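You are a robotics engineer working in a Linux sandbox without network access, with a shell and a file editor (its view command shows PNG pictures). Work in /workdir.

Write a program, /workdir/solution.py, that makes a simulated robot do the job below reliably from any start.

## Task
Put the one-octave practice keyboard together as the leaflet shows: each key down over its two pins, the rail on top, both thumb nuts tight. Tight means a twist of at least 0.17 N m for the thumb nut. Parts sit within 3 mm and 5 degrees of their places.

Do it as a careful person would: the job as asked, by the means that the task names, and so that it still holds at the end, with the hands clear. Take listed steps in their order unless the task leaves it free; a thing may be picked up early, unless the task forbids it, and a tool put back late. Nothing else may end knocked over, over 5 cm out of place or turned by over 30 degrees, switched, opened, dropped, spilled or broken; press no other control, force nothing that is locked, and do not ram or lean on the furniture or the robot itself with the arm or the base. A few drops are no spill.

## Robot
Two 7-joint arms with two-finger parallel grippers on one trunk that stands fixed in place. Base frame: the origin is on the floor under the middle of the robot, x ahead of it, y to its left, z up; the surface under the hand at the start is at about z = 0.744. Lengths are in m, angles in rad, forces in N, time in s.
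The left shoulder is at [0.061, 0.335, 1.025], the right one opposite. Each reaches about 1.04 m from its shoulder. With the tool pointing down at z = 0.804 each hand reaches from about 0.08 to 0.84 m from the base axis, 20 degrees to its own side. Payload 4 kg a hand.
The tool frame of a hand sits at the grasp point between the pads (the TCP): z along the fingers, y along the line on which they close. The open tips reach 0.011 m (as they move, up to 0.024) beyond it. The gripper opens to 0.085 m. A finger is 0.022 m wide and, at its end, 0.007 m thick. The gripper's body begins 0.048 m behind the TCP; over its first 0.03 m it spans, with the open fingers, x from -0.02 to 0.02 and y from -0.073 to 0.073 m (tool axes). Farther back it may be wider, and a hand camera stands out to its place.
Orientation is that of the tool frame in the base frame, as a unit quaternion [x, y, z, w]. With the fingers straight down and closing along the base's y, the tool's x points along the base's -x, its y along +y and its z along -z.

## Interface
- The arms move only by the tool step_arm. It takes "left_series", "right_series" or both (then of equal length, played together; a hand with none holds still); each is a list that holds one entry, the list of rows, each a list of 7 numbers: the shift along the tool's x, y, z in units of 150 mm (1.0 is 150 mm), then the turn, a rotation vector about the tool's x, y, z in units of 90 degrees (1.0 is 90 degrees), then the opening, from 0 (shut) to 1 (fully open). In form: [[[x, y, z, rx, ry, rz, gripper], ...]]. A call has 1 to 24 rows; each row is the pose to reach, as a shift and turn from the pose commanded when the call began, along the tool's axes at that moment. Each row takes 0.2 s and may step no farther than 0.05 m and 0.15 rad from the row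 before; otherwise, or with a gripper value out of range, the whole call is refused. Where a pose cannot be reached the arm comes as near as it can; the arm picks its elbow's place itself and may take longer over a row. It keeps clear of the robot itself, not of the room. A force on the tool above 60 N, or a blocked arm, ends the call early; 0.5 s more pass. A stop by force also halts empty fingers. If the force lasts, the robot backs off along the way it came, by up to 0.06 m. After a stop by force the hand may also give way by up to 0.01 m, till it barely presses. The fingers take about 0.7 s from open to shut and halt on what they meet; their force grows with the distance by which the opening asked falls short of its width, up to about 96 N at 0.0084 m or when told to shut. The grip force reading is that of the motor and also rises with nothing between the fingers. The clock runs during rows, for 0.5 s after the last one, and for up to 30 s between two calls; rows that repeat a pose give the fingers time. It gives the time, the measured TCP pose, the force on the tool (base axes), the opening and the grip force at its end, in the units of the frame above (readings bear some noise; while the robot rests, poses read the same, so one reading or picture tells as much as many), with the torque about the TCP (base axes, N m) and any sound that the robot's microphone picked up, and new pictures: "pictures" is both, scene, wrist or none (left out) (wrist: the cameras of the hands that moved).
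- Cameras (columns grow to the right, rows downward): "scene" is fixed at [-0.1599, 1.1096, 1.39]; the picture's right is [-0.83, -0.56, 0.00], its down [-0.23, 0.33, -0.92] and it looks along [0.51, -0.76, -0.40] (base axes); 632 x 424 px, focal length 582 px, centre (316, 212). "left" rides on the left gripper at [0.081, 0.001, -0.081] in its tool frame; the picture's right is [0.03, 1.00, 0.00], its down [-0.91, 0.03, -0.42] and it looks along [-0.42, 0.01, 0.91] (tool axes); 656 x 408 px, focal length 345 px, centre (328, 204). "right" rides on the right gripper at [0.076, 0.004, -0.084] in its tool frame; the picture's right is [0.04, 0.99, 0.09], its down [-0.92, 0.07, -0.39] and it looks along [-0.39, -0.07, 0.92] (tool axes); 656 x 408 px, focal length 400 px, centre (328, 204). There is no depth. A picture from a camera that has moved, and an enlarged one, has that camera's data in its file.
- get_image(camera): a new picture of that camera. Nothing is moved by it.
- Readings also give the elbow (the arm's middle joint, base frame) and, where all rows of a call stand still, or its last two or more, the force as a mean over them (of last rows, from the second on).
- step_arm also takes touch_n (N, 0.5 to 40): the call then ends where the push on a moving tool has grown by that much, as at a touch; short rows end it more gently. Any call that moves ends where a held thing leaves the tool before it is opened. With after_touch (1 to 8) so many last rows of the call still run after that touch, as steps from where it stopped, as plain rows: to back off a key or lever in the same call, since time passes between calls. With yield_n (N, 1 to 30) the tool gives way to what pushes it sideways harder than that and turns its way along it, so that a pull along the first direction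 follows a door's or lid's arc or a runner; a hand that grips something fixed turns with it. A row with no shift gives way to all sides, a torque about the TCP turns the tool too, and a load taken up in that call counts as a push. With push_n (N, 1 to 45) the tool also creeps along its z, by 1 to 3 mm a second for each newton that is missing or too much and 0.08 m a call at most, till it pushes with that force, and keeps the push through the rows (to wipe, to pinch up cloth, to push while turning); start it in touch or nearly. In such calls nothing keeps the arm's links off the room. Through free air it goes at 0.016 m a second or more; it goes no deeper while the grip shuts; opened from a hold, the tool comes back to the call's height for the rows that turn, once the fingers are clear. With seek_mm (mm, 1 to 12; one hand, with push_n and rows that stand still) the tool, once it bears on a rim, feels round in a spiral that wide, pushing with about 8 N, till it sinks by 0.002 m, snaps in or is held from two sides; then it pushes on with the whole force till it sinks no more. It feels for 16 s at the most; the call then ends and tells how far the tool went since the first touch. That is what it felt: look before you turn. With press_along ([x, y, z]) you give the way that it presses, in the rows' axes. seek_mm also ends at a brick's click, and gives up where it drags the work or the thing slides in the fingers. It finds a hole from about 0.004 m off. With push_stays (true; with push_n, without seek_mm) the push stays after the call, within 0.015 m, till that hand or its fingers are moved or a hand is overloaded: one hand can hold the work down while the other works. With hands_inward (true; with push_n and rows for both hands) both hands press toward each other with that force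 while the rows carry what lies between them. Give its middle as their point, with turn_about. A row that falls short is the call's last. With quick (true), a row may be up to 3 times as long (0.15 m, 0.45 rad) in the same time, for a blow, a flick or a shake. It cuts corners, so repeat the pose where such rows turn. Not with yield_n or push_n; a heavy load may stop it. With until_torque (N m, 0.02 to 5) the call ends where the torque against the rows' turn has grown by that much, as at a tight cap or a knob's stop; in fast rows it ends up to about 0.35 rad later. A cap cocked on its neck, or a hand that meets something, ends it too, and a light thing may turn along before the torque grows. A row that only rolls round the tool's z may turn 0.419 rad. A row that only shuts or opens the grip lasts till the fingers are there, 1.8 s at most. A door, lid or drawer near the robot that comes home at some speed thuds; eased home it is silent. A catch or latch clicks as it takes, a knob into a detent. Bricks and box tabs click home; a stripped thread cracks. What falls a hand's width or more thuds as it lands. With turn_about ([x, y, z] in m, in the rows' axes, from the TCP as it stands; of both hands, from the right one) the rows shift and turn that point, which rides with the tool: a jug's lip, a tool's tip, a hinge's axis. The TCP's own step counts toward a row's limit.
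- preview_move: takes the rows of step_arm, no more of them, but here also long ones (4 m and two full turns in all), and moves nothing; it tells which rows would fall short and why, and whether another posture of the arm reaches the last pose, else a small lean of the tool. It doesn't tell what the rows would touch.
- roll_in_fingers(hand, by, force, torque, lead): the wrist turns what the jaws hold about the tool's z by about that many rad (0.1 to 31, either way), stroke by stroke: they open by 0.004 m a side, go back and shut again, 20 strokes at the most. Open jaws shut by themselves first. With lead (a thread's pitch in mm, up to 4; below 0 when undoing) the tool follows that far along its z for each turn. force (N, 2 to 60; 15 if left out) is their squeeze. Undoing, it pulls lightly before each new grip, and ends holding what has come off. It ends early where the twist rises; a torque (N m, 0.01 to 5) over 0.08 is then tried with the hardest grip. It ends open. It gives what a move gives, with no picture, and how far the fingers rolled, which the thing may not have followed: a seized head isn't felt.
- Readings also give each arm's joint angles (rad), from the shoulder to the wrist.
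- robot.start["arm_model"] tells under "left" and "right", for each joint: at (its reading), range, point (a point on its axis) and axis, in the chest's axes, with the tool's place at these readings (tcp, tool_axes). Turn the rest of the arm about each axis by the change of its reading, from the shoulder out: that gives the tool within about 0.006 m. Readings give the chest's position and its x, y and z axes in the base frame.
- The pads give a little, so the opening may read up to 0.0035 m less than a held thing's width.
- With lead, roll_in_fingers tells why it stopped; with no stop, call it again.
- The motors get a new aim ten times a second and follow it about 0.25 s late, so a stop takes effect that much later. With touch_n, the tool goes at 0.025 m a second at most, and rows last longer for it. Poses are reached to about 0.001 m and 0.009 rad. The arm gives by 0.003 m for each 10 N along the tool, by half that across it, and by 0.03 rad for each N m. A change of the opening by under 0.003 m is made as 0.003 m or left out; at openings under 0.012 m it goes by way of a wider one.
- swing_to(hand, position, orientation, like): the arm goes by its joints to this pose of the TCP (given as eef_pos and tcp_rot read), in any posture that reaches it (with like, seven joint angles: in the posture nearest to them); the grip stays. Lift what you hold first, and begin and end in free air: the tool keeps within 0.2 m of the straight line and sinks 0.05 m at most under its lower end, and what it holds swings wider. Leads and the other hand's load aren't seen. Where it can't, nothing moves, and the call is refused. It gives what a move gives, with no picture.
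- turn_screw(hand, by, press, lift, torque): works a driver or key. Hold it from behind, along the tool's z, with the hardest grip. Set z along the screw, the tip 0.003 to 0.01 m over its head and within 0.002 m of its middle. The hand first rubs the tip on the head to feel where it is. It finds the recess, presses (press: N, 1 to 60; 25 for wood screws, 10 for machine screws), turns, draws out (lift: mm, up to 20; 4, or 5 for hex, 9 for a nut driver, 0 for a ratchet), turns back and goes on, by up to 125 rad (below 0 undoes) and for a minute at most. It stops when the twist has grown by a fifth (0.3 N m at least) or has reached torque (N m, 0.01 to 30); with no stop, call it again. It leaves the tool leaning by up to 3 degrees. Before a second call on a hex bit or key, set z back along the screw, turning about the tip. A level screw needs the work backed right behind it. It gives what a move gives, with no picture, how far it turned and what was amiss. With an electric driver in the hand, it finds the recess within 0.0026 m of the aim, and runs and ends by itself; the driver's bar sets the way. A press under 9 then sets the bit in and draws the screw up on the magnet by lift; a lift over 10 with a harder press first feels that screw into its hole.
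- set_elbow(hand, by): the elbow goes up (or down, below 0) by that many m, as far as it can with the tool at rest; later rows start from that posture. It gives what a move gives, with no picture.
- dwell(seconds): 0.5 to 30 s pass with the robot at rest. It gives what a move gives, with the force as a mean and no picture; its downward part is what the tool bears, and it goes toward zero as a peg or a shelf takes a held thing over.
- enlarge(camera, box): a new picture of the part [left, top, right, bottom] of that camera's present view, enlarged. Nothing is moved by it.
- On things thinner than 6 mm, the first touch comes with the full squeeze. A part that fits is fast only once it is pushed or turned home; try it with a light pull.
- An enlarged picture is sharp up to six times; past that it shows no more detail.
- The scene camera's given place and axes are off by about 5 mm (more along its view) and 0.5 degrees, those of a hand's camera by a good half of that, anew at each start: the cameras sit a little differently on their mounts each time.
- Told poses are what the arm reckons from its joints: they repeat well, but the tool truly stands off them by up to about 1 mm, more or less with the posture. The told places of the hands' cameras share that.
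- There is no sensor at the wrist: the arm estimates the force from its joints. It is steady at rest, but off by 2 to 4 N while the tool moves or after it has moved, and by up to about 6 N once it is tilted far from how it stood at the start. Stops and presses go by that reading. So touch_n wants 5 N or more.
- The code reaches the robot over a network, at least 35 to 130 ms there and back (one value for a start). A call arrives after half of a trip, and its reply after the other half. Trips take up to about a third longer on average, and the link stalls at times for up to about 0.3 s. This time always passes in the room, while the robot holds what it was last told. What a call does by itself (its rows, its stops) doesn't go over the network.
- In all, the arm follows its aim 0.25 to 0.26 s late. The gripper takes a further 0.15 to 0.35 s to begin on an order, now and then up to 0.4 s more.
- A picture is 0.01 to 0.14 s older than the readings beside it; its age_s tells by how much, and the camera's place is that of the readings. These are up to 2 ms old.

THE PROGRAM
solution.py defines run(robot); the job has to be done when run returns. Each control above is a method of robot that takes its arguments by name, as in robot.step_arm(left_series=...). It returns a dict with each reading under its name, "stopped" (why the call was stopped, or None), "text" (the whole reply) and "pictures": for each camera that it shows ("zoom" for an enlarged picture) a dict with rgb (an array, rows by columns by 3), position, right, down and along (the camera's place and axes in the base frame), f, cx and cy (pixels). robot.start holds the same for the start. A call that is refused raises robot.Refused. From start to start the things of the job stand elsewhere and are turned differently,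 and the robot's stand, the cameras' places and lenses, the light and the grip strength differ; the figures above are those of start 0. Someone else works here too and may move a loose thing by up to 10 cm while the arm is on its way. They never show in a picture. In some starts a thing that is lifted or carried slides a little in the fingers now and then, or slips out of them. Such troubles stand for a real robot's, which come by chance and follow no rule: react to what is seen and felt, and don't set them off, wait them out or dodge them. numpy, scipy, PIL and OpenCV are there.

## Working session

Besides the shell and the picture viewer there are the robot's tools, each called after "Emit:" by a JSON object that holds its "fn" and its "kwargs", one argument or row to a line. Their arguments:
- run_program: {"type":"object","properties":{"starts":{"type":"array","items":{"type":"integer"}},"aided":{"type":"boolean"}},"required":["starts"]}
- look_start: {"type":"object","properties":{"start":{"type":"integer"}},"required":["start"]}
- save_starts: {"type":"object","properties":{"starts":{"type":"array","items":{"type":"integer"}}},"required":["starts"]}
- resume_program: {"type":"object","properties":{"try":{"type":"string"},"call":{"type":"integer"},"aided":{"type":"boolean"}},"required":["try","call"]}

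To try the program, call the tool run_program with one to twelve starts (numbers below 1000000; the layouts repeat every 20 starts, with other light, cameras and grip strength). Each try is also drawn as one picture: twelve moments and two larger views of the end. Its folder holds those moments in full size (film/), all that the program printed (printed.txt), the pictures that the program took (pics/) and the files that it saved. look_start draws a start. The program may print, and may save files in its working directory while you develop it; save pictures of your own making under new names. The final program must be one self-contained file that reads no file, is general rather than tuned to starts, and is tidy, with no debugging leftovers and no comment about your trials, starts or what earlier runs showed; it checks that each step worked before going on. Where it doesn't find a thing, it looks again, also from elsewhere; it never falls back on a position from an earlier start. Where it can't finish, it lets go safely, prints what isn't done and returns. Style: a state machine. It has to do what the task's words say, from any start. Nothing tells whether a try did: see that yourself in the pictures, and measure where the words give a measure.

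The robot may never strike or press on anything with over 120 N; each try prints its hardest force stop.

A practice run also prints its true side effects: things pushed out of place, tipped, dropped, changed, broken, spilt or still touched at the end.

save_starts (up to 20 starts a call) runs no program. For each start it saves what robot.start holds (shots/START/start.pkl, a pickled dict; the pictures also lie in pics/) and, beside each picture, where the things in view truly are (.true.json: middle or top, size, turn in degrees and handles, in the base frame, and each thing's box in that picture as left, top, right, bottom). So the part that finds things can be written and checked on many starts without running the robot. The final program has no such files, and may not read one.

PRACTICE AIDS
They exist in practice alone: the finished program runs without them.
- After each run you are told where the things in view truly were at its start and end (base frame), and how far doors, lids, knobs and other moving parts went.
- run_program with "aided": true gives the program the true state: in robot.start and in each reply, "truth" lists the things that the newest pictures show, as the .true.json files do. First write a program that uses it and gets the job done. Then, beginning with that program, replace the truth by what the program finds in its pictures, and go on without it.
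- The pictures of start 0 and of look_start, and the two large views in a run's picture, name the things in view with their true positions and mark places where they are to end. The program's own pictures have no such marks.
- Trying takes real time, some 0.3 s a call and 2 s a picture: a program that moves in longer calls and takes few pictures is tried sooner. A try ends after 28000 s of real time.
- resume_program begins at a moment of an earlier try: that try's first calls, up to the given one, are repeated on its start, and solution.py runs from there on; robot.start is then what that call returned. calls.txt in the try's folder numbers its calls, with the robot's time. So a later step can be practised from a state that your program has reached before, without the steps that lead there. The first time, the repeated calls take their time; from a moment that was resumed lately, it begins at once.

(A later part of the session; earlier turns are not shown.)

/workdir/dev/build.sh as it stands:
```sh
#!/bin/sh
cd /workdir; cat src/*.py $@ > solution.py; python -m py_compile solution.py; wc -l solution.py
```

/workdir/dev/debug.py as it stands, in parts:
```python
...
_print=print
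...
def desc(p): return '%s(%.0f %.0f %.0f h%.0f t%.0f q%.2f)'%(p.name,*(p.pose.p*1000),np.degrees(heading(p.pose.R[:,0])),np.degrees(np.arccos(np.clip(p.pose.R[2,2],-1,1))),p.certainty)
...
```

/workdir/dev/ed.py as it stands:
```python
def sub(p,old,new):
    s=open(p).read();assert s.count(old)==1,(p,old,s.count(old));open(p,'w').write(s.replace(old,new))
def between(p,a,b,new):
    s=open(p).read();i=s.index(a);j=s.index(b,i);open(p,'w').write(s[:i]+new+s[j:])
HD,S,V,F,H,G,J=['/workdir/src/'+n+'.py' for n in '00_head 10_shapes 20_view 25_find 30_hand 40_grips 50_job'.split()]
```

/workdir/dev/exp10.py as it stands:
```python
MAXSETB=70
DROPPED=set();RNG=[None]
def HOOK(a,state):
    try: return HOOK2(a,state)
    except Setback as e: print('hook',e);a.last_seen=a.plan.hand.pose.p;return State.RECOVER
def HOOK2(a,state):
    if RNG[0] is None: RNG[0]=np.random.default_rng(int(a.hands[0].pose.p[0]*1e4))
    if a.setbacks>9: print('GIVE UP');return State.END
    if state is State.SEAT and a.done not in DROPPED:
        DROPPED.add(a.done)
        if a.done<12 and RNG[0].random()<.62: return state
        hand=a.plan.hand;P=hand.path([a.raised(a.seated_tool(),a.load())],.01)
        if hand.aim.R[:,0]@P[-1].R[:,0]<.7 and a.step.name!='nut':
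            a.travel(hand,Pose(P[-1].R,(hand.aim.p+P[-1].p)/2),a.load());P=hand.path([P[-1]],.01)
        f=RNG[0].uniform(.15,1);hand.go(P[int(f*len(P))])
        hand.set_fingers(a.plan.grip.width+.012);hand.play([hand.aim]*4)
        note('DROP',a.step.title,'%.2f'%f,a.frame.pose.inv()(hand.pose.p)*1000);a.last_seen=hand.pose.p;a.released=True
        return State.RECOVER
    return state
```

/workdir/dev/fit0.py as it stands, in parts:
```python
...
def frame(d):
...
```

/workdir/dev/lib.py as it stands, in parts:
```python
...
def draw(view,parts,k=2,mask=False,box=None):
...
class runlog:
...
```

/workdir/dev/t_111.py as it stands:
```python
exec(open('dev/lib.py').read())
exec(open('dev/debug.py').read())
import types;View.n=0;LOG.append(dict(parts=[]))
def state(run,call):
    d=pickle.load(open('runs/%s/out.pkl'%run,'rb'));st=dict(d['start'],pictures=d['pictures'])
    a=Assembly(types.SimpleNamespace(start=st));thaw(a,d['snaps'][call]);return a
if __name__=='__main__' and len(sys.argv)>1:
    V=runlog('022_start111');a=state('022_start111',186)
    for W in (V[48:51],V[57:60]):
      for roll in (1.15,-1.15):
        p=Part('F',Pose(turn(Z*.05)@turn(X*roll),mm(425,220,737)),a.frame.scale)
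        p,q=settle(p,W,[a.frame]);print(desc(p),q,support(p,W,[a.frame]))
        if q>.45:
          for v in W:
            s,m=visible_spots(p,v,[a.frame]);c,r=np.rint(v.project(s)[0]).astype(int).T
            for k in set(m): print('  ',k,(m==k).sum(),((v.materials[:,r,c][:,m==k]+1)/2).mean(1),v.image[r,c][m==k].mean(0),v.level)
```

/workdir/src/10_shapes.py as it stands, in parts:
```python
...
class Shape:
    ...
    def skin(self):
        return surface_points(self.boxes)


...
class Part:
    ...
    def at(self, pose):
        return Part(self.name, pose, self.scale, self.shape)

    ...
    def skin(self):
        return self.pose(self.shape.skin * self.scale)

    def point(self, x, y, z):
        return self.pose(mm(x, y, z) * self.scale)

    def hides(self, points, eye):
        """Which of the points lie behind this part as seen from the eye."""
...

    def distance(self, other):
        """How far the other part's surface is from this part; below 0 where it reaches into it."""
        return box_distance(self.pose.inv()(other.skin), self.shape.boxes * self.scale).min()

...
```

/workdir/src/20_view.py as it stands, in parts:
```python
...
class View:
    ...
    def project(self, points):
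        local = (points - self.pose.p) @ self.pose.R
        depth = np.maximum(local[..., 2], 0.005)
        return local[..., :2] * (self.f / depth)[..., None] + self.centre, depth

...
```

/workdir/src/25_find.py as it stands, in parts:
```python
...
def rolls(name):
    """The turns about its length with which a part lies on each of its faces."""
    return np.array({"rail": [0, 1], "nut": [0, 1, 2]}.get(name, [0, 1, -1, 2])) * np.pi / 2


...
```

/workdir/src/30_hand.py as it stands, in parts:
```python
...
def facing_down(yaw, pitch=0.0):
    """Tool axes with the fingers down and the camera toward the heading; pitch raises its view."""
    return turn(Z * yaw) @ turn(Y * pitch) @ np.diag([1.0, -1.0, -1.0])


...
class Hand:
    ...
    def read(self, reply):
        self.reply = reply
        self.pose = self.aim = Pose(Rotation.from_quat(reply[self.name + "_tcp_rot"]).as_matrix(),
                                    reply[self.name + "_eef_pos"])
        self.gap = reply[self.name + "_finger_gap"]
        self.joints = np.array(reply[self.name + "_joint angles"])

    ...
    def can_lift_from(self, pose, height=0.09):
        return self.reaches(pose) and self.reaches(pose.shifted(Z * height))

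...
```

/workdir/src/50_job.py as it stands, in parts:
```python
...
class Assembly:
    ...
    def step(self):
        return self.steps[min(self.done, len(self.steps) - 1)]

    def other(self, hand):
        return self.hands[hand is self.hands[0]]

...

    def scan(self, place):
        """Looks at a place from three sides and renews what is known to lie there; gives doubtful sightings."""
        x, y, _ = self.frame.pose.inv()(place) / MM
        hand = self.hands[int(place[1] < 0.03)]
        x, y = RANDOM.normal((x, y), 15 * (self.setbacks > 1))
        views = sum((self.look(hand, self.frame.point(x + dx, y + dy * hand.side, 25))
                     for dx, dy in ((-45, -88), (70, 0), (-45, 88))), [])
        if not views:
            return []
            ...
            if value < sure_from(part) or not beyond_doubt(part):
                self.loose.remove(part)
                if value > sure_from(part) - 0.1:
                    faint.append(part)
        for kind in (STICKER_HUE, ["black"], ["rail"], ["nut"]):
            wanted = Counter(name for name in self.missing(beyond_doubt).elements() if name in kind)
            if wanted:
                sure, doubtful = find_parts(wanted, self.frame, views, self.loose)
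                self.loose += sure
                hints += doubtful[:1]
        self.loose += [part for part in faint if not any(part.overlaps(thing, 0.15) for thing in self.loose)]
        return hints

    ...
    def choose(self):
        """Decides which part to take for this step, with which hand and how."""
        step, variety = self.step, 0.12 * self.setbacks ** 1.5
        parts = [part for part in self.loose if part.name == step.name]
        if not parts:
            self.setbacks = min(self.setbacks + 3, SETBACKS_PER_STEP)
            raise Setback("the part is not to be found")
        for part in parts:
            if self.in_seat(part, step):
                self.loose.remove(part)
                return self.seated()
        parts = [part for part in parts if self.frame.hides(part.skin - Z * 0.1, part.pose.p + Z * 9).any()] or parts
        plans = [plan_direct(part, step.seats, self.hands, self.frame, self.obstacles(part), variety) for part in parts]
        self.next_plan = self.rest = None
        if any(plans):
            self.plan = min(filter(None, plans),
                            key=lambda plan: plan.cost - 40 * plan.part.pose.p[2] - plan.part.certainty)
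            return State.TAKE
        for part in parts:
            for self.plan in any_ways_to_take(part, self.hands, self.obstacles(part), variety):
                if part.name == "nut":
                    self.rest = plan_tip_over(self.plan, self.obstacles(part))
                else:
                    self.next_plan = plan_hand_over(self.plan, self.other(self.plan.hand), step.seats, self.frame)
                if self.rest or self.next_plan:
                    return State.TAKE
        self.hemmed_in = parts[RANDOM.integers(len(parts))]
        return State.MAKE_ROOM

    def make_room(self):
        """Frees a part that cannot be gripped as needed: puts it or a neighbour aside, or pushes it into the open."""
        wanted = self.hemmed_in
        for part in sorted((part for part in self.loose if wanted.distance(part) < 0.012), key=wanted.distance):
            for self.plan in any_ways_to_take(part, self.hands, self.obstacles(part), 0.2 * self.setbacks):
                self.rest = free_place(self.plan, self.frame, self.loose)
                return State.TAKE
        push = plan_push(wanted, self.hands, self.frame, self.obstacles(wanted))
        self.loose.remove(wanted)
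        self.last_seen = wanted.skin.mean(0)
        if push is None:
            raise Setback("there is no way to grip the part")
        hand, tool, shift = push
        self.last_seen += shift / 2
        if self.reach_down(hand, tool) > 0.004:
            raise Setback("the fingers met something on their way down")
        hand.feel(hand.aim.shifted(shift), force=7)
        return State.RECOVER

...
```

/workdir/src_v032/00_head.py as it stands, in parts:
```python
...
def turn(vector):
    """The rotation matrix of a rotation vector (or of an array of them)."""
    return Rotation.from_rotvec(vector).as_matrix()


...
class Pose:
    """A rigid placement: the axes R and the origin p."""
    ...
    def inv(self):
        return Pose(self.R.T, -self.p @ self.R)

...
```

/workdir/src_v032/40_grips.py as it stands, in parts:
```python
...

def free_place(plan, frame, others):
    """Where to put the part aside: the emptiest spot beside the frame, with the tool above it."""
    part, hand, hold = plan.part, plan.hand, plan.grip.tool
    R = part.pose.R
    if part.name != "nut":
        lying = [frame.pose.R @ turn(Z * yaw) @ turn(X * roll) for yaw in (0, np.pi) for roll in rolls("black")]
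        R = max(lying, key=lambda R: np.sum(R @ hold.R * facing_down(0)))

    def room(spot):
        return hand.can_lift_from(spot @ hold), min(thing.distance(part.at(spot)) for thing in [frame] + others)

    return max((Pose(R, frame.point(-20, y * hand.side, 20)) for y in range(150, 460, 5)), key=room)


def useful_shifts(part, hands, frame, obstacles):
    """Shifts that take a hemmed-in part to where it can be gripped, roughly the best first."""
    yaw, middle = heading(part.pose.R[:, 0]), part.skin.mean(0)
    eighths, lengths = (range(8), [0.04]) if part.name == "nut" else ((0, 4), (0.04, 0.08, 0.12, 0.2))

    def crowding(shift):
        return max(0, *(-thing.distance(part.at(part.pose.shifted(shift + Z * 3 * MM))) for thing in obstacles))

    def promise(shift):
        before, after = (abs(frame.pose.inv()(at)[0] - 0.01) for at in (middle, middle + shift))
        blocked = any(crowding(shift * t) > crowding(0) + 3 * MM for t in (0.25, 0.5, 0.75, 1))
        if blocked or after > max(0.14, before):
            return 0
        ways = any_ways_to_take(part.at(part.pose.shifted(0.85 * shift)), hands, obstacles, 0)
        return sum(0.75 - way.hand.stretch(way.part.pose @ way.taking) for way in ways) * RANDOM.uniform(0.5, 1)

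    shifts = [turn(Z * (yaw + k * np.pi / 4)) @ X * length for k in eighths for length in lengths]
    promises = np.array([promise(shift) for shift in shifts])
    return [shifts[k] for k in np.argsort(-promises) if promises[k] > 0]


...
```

View /workdir/runs/032_start317/film.png

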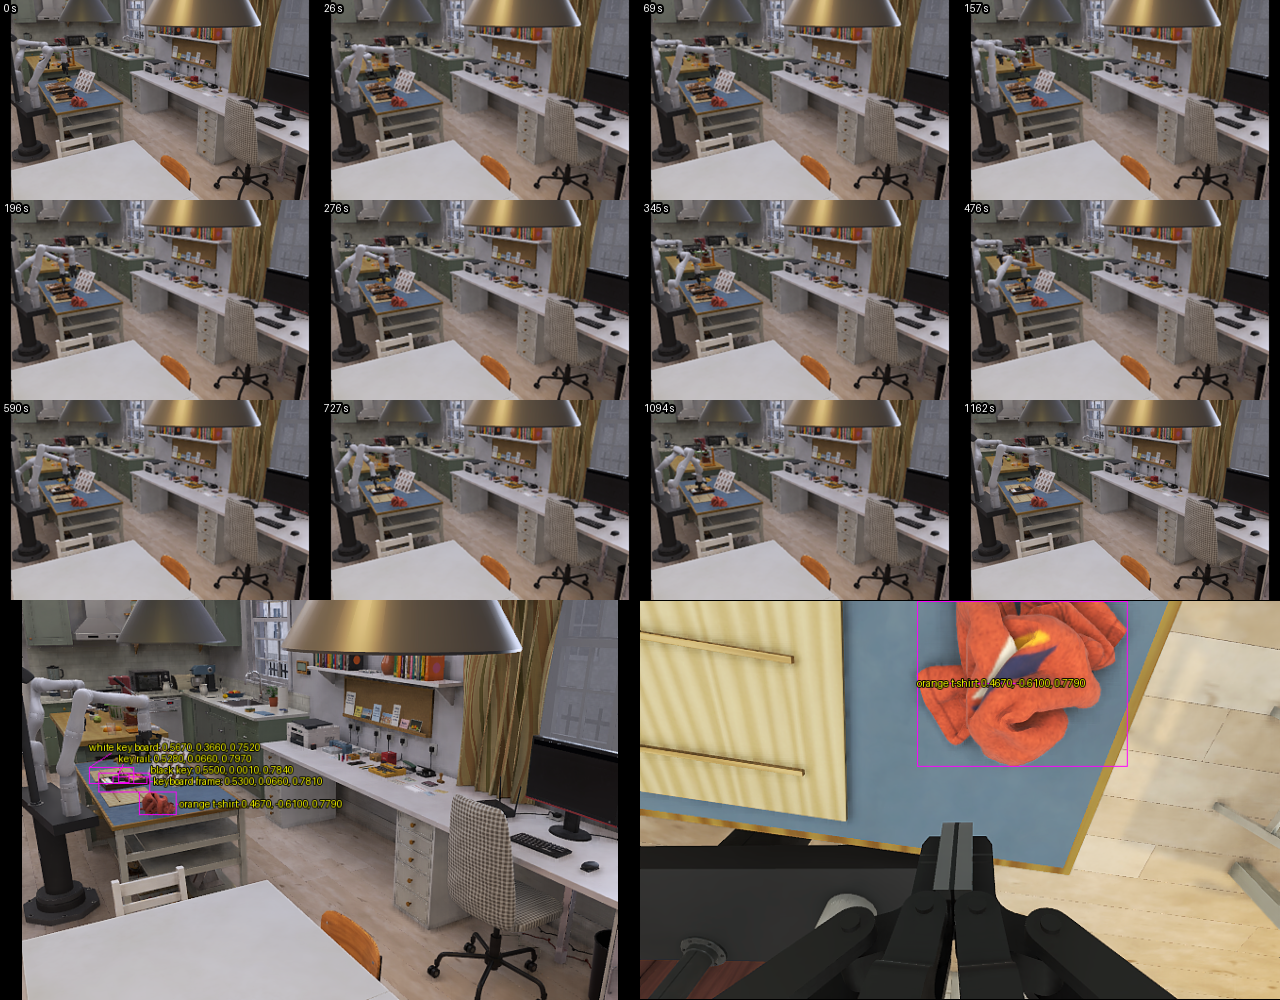

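```bash
cd /workdir && cat > dev/t_n11.py <<'E'
exec(open('dev/t_111.py').read().split('if __name__')[0])
V=runlog('032_start307');a=state('032_start307',368)
n=[p for p in V[9].parts if p.name=='nut'][0]
_print(a.frame.pose.inv()(n.pose.p)*1000)
ims=[]
for v in V[7:10]:
    u=v.project(n.pose.p)[0]
    u=np.clip(u,40,[616,368]).astype(int)
    ims.append(draw(v,[n],k=5,box=[u[0]-40,u[1]-40,u[0]+40,u[1]+40])[:400,:400])
top=np.hstack(ims)
W=runlog('032_start317');low=np.hstack([W[len(W)-9].rgb,W[len(W)-1].rgb])
low=cv2.resize(low,(1200,373))
cv2.imwrite('pics/a.png',np.vstack([top,low])[...,::-1])
E
python dev/t_n11.py
```

```text
[-143.95   32.15   25.33]
```

View /workdir/pics/a.png

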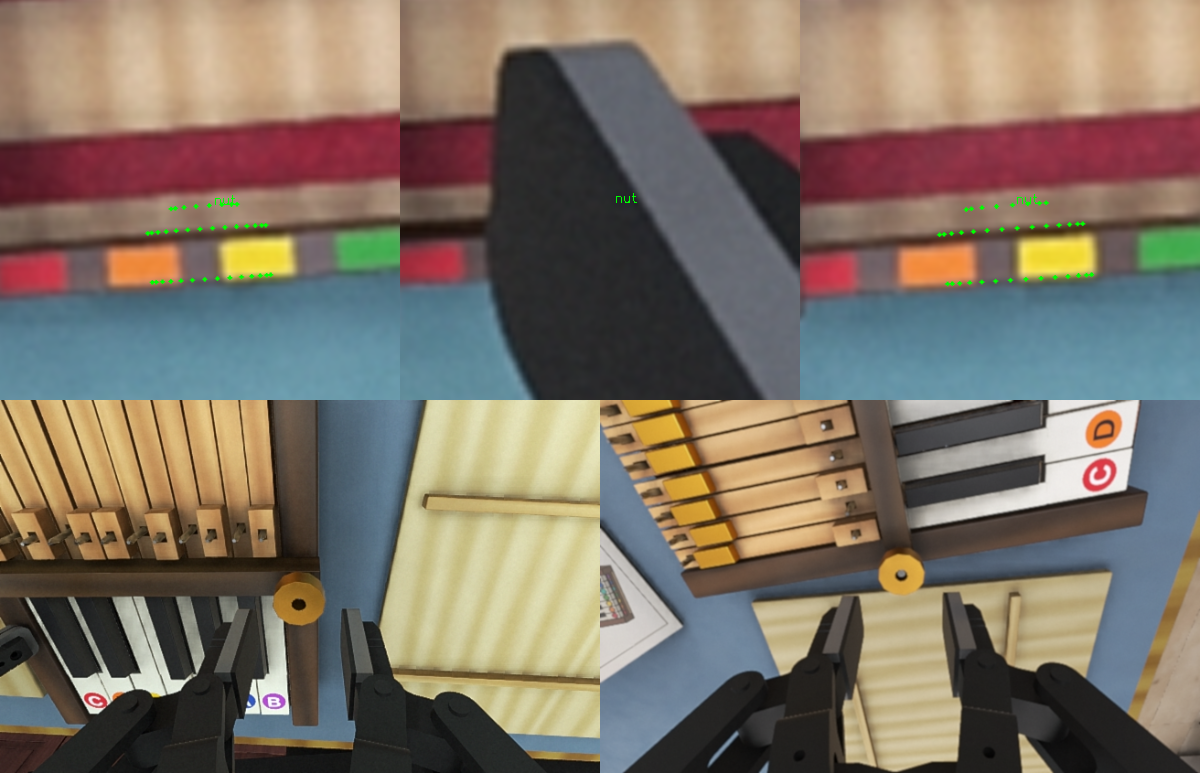

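```bash
cd /workdir && python - <<'E'
exec(open('/workdir/dev/ed.py').read())
sub(S,"    def distance(self, other):","""    def is_under(self, other):
        return self.hides(other.skin - Z * 0.1, other.pose.p + Z * 9).any()

    def distance(self, other):""")
sub(J,"if self.frame.hides(part.skin - Z * 0.1, part.pose.p + Z * 9).any()] or parts","if self.frame.is_under(part)] or parts")
sub(J,"""                self.loose += sure
                hints += doubtful[:1]
""","""                self.loose += self.credible(sure)
                hints += self.credible(doubtful)[:1]
""")
sub(J,"    def scan(self, place):",'''    def credible(self, sightings):
        """The frame's colour marks can look like a nut, but none gets onto the frame before its turn."""
        return [part for part in sightings if part.name != "nut" or self.step.name == "nut"
                or not self.frame.is_under(part) or part.skin[:, 2].min() < self.level + 0.006]

    def scan(self, place):''')
between(G,"def free_place","def useful_shifts",'''def is_on_edge(part, board):
    """Whether the part lies over the board's side or the ends of its ribs, where it would topple."""
    across = board.pose.inv()(part.skin)[:, 1]
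    return np.abs(across[:, None] - board.shape.boxes[:, :, 1].ravel() * board.scale).min() < 0.005


def free_place(plan, frame, boards, others):
    """Where to put the part aside: the emptiest even spot beside the frame, with the tool above it."""
    part, hand, hold = plan.part, plan.hand, plan.grip.tool
    R = part.pose.R
    if part.name != "nut":
        lying = [frame.pose.R @ turn(Z * yaw) @ turn(X * roll) for yaw in (0, np.pi) for roll in rolls("black")]
        R = max(lying, key=lambda R: np.sum(R @ hold.R * facing_down(0)))

    def merit(spot):
        there = part.at(spot)
        room = min(thing.distance(there) for thing in [frame] + others)
        even = not any(is_on_edge(there, board) for board in boards if board)
        return hand.can_lift_from(spot @ hold), room > 0.012, even, room

    return max((Pose(R, frame.point(-20, y * hand.side, 20)) for y in range(150, 460, 5)), key=merit)


''')
s=open(J).read().replace("free_place(self.plan, self.frame, self.loose)","free_place(self.plan, self.frame, self.boards.values(), self.loose)");open(J,'w').write(s)
E
cat > dev/t_fp.py <<'E'
exec(open('dev/t_111.py').read().split('if __name__')[0])
a=state('032_start314',138)
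_print([ (p.name,(a.frame.pose.inv()(p.skin.mean(0))*1000).round()) for p in a.loose],[(k,(a.frame.pose.inv()(b.pose.p)*1000).round()) for k,b in a.boards.items()])
_print(a.choose(),a.make_room(),a.frame.pose.inv()(a.rest.p)*1000,TXT[-1])
a=state('032_start307',368);N=[p for p in a.loose if p.name=='nut'];_print([desc(p) for p in N],len(a.credible(N)));a.done=0;_print([desc(p) for p in a.credible(N)])
E
python dev/t_fp.py; sed -n 53,80p runs/032_start314/log.txt | cut -c1-200
```

```text
[('B', array([-26., 235.,  24.])), ('G', array([-34., 269.,  24.])), ('E', array([-36., 168.,  21.])), ('F', array([-24., 352.,  23.])), ('black', array([  -6., -227.,   26.])), ('black', array([  47., -179.,   26.])), ('black', array([  34., -261.,   26.])), ('black', array([   5., -362.,   26.])), ('rail', array([   9., -327.,   24.])), ('nut', array([  60., -408.,   16.])), ('black', array([  28., -137.,   26.])), ('nut', array([ 265., -421.,    8.])), ('A', array([-34., 324.,  24.])), ('D', array([-37., 288.,  24.]))] [(1, array([-33., 311.,  -1.])), (-1, array([  -4., -281.,    0.]))]
State.MAKE_ROOM State.TAKE [-20.1  437.15  20.1 ]    0    0.0     plan ASIDE A(498 374 755 h9 t0 q0.85) left cost 0.11 x -66 rot [0. 0. 0.] slant 0.00 open 23.1 [0.48 0.49 0.76]
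['nut(411 128 759 h-94 t78 q0.85)', 'nut(432 -391 732 h0 t0 q0.85)'] 2
['nut(432 -391 732 h0 t0 q0.85)']
 138  529.3     scan pic 47 [0.54 0.29 0.87] new A(498 374 755 h9 t0 q0.88) D(500 337 755 h5 t0 q0.88) gone A(499 360 755 h8 t0 q0.90) hints
 138  529.3 CHOOSE key D [-0.19  0.01 -0.17  0.89 -0.15] [-0.52  0.35 -0.01  1.47  0.51]
 138  529.3 MAKE_ROOM key D
 138  529.3     plan ASIDE A(498 374 755 h9 t0 q0.88) left cost 0.06 x -62 rot [0. 0. 0.] slant 0.00 open 23.1 [0.48 0.51 0.76]
 138  529.3 TAKE key D
 143  546.2     refine [-0.48  0.28 -0.34 -4.16  0.84 -0.04] 0.89
 143  546.2     close pic 49 A(498 374 755 h9 t0 q0.00) sup 0.84 col 1.00
 146  551.6     squeeze pic 49 12.1 0.012 34.9 [1.0, 0.4, 1.4]
 148  554.2 SET_DOWN key D [-0.23  0.43 -0.18  0.73 -0.17] [-0.52  0.35 -0.01  1.47  0.51]
 151  560.8     step_arm stopped in row 18 (left hand): the force on the tool changed by as much as was asked; the commanded pose now l [] [[0.4141, 0.4961, 0.7874]]
 153  564.0 SETBACK
 153  564.0 RECOVER key D
 154  565.4 SURVEY key D
 162  575.3     scan pic 52 [0.41 0.5  0.79] new A(466 548 765 h9 t179 q0.95) gone hints
 162  575.3 CHOOSE key D [-0.87 -0.05  0.12  1.    0.97] [-0.52  0.35 -0.01  1.47  0.51]
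 162  575.3 MAKE_ROOM key D
 168  606.5 SETBACK
 168  606.5 RECOVER key D
 169  607.9 SURVEY key D
 178  623.0     scan pic 55 [0.44 0.33 0.76] new D(424 328 756 h6 t4 q0.88) gone hints
 178  623.0 CHOOSE key D [ 0.15 -0.24  0.3   0.93 -0.04] [-0.52  0.35 -0.01  1.47  0.51]
 178  623.0     plan D(424 328 756 h6 t4 q0.88) left cost 2.32 x -89 rot [0. 0. 0.] slant 0.00 open 23.1  
 178  623.0 TAKE key D
 183  631.5     refine [-0.05  0.28 -0.86 -5.83  1.87  0.53] 0.82
 183  631.5     close pic 57 D(424 328 755 h6 t4 q0.00) sup 0.79 col 1.00
 186  636.8     squeeze pic 57 12.1 0.012 31.0 [1.0, 1.0, 0.0]
 188  639.4 SEAT key D [ 0.15  0.24  0.17  0.75 -0.04] [-0.52  0.35 -0.01  1.47  0.51]
 190  642.8     grip pic 58 [-0.55 -0.21 -0.61 -0.87 -2.83  3.26] 0.78
```

```bash
cd /workdir; rm -rf src_v033; cp -r src src_v033; dev/build.sh dev/debug.py dev/exp10.py
```

```text
1886 solution.py
```

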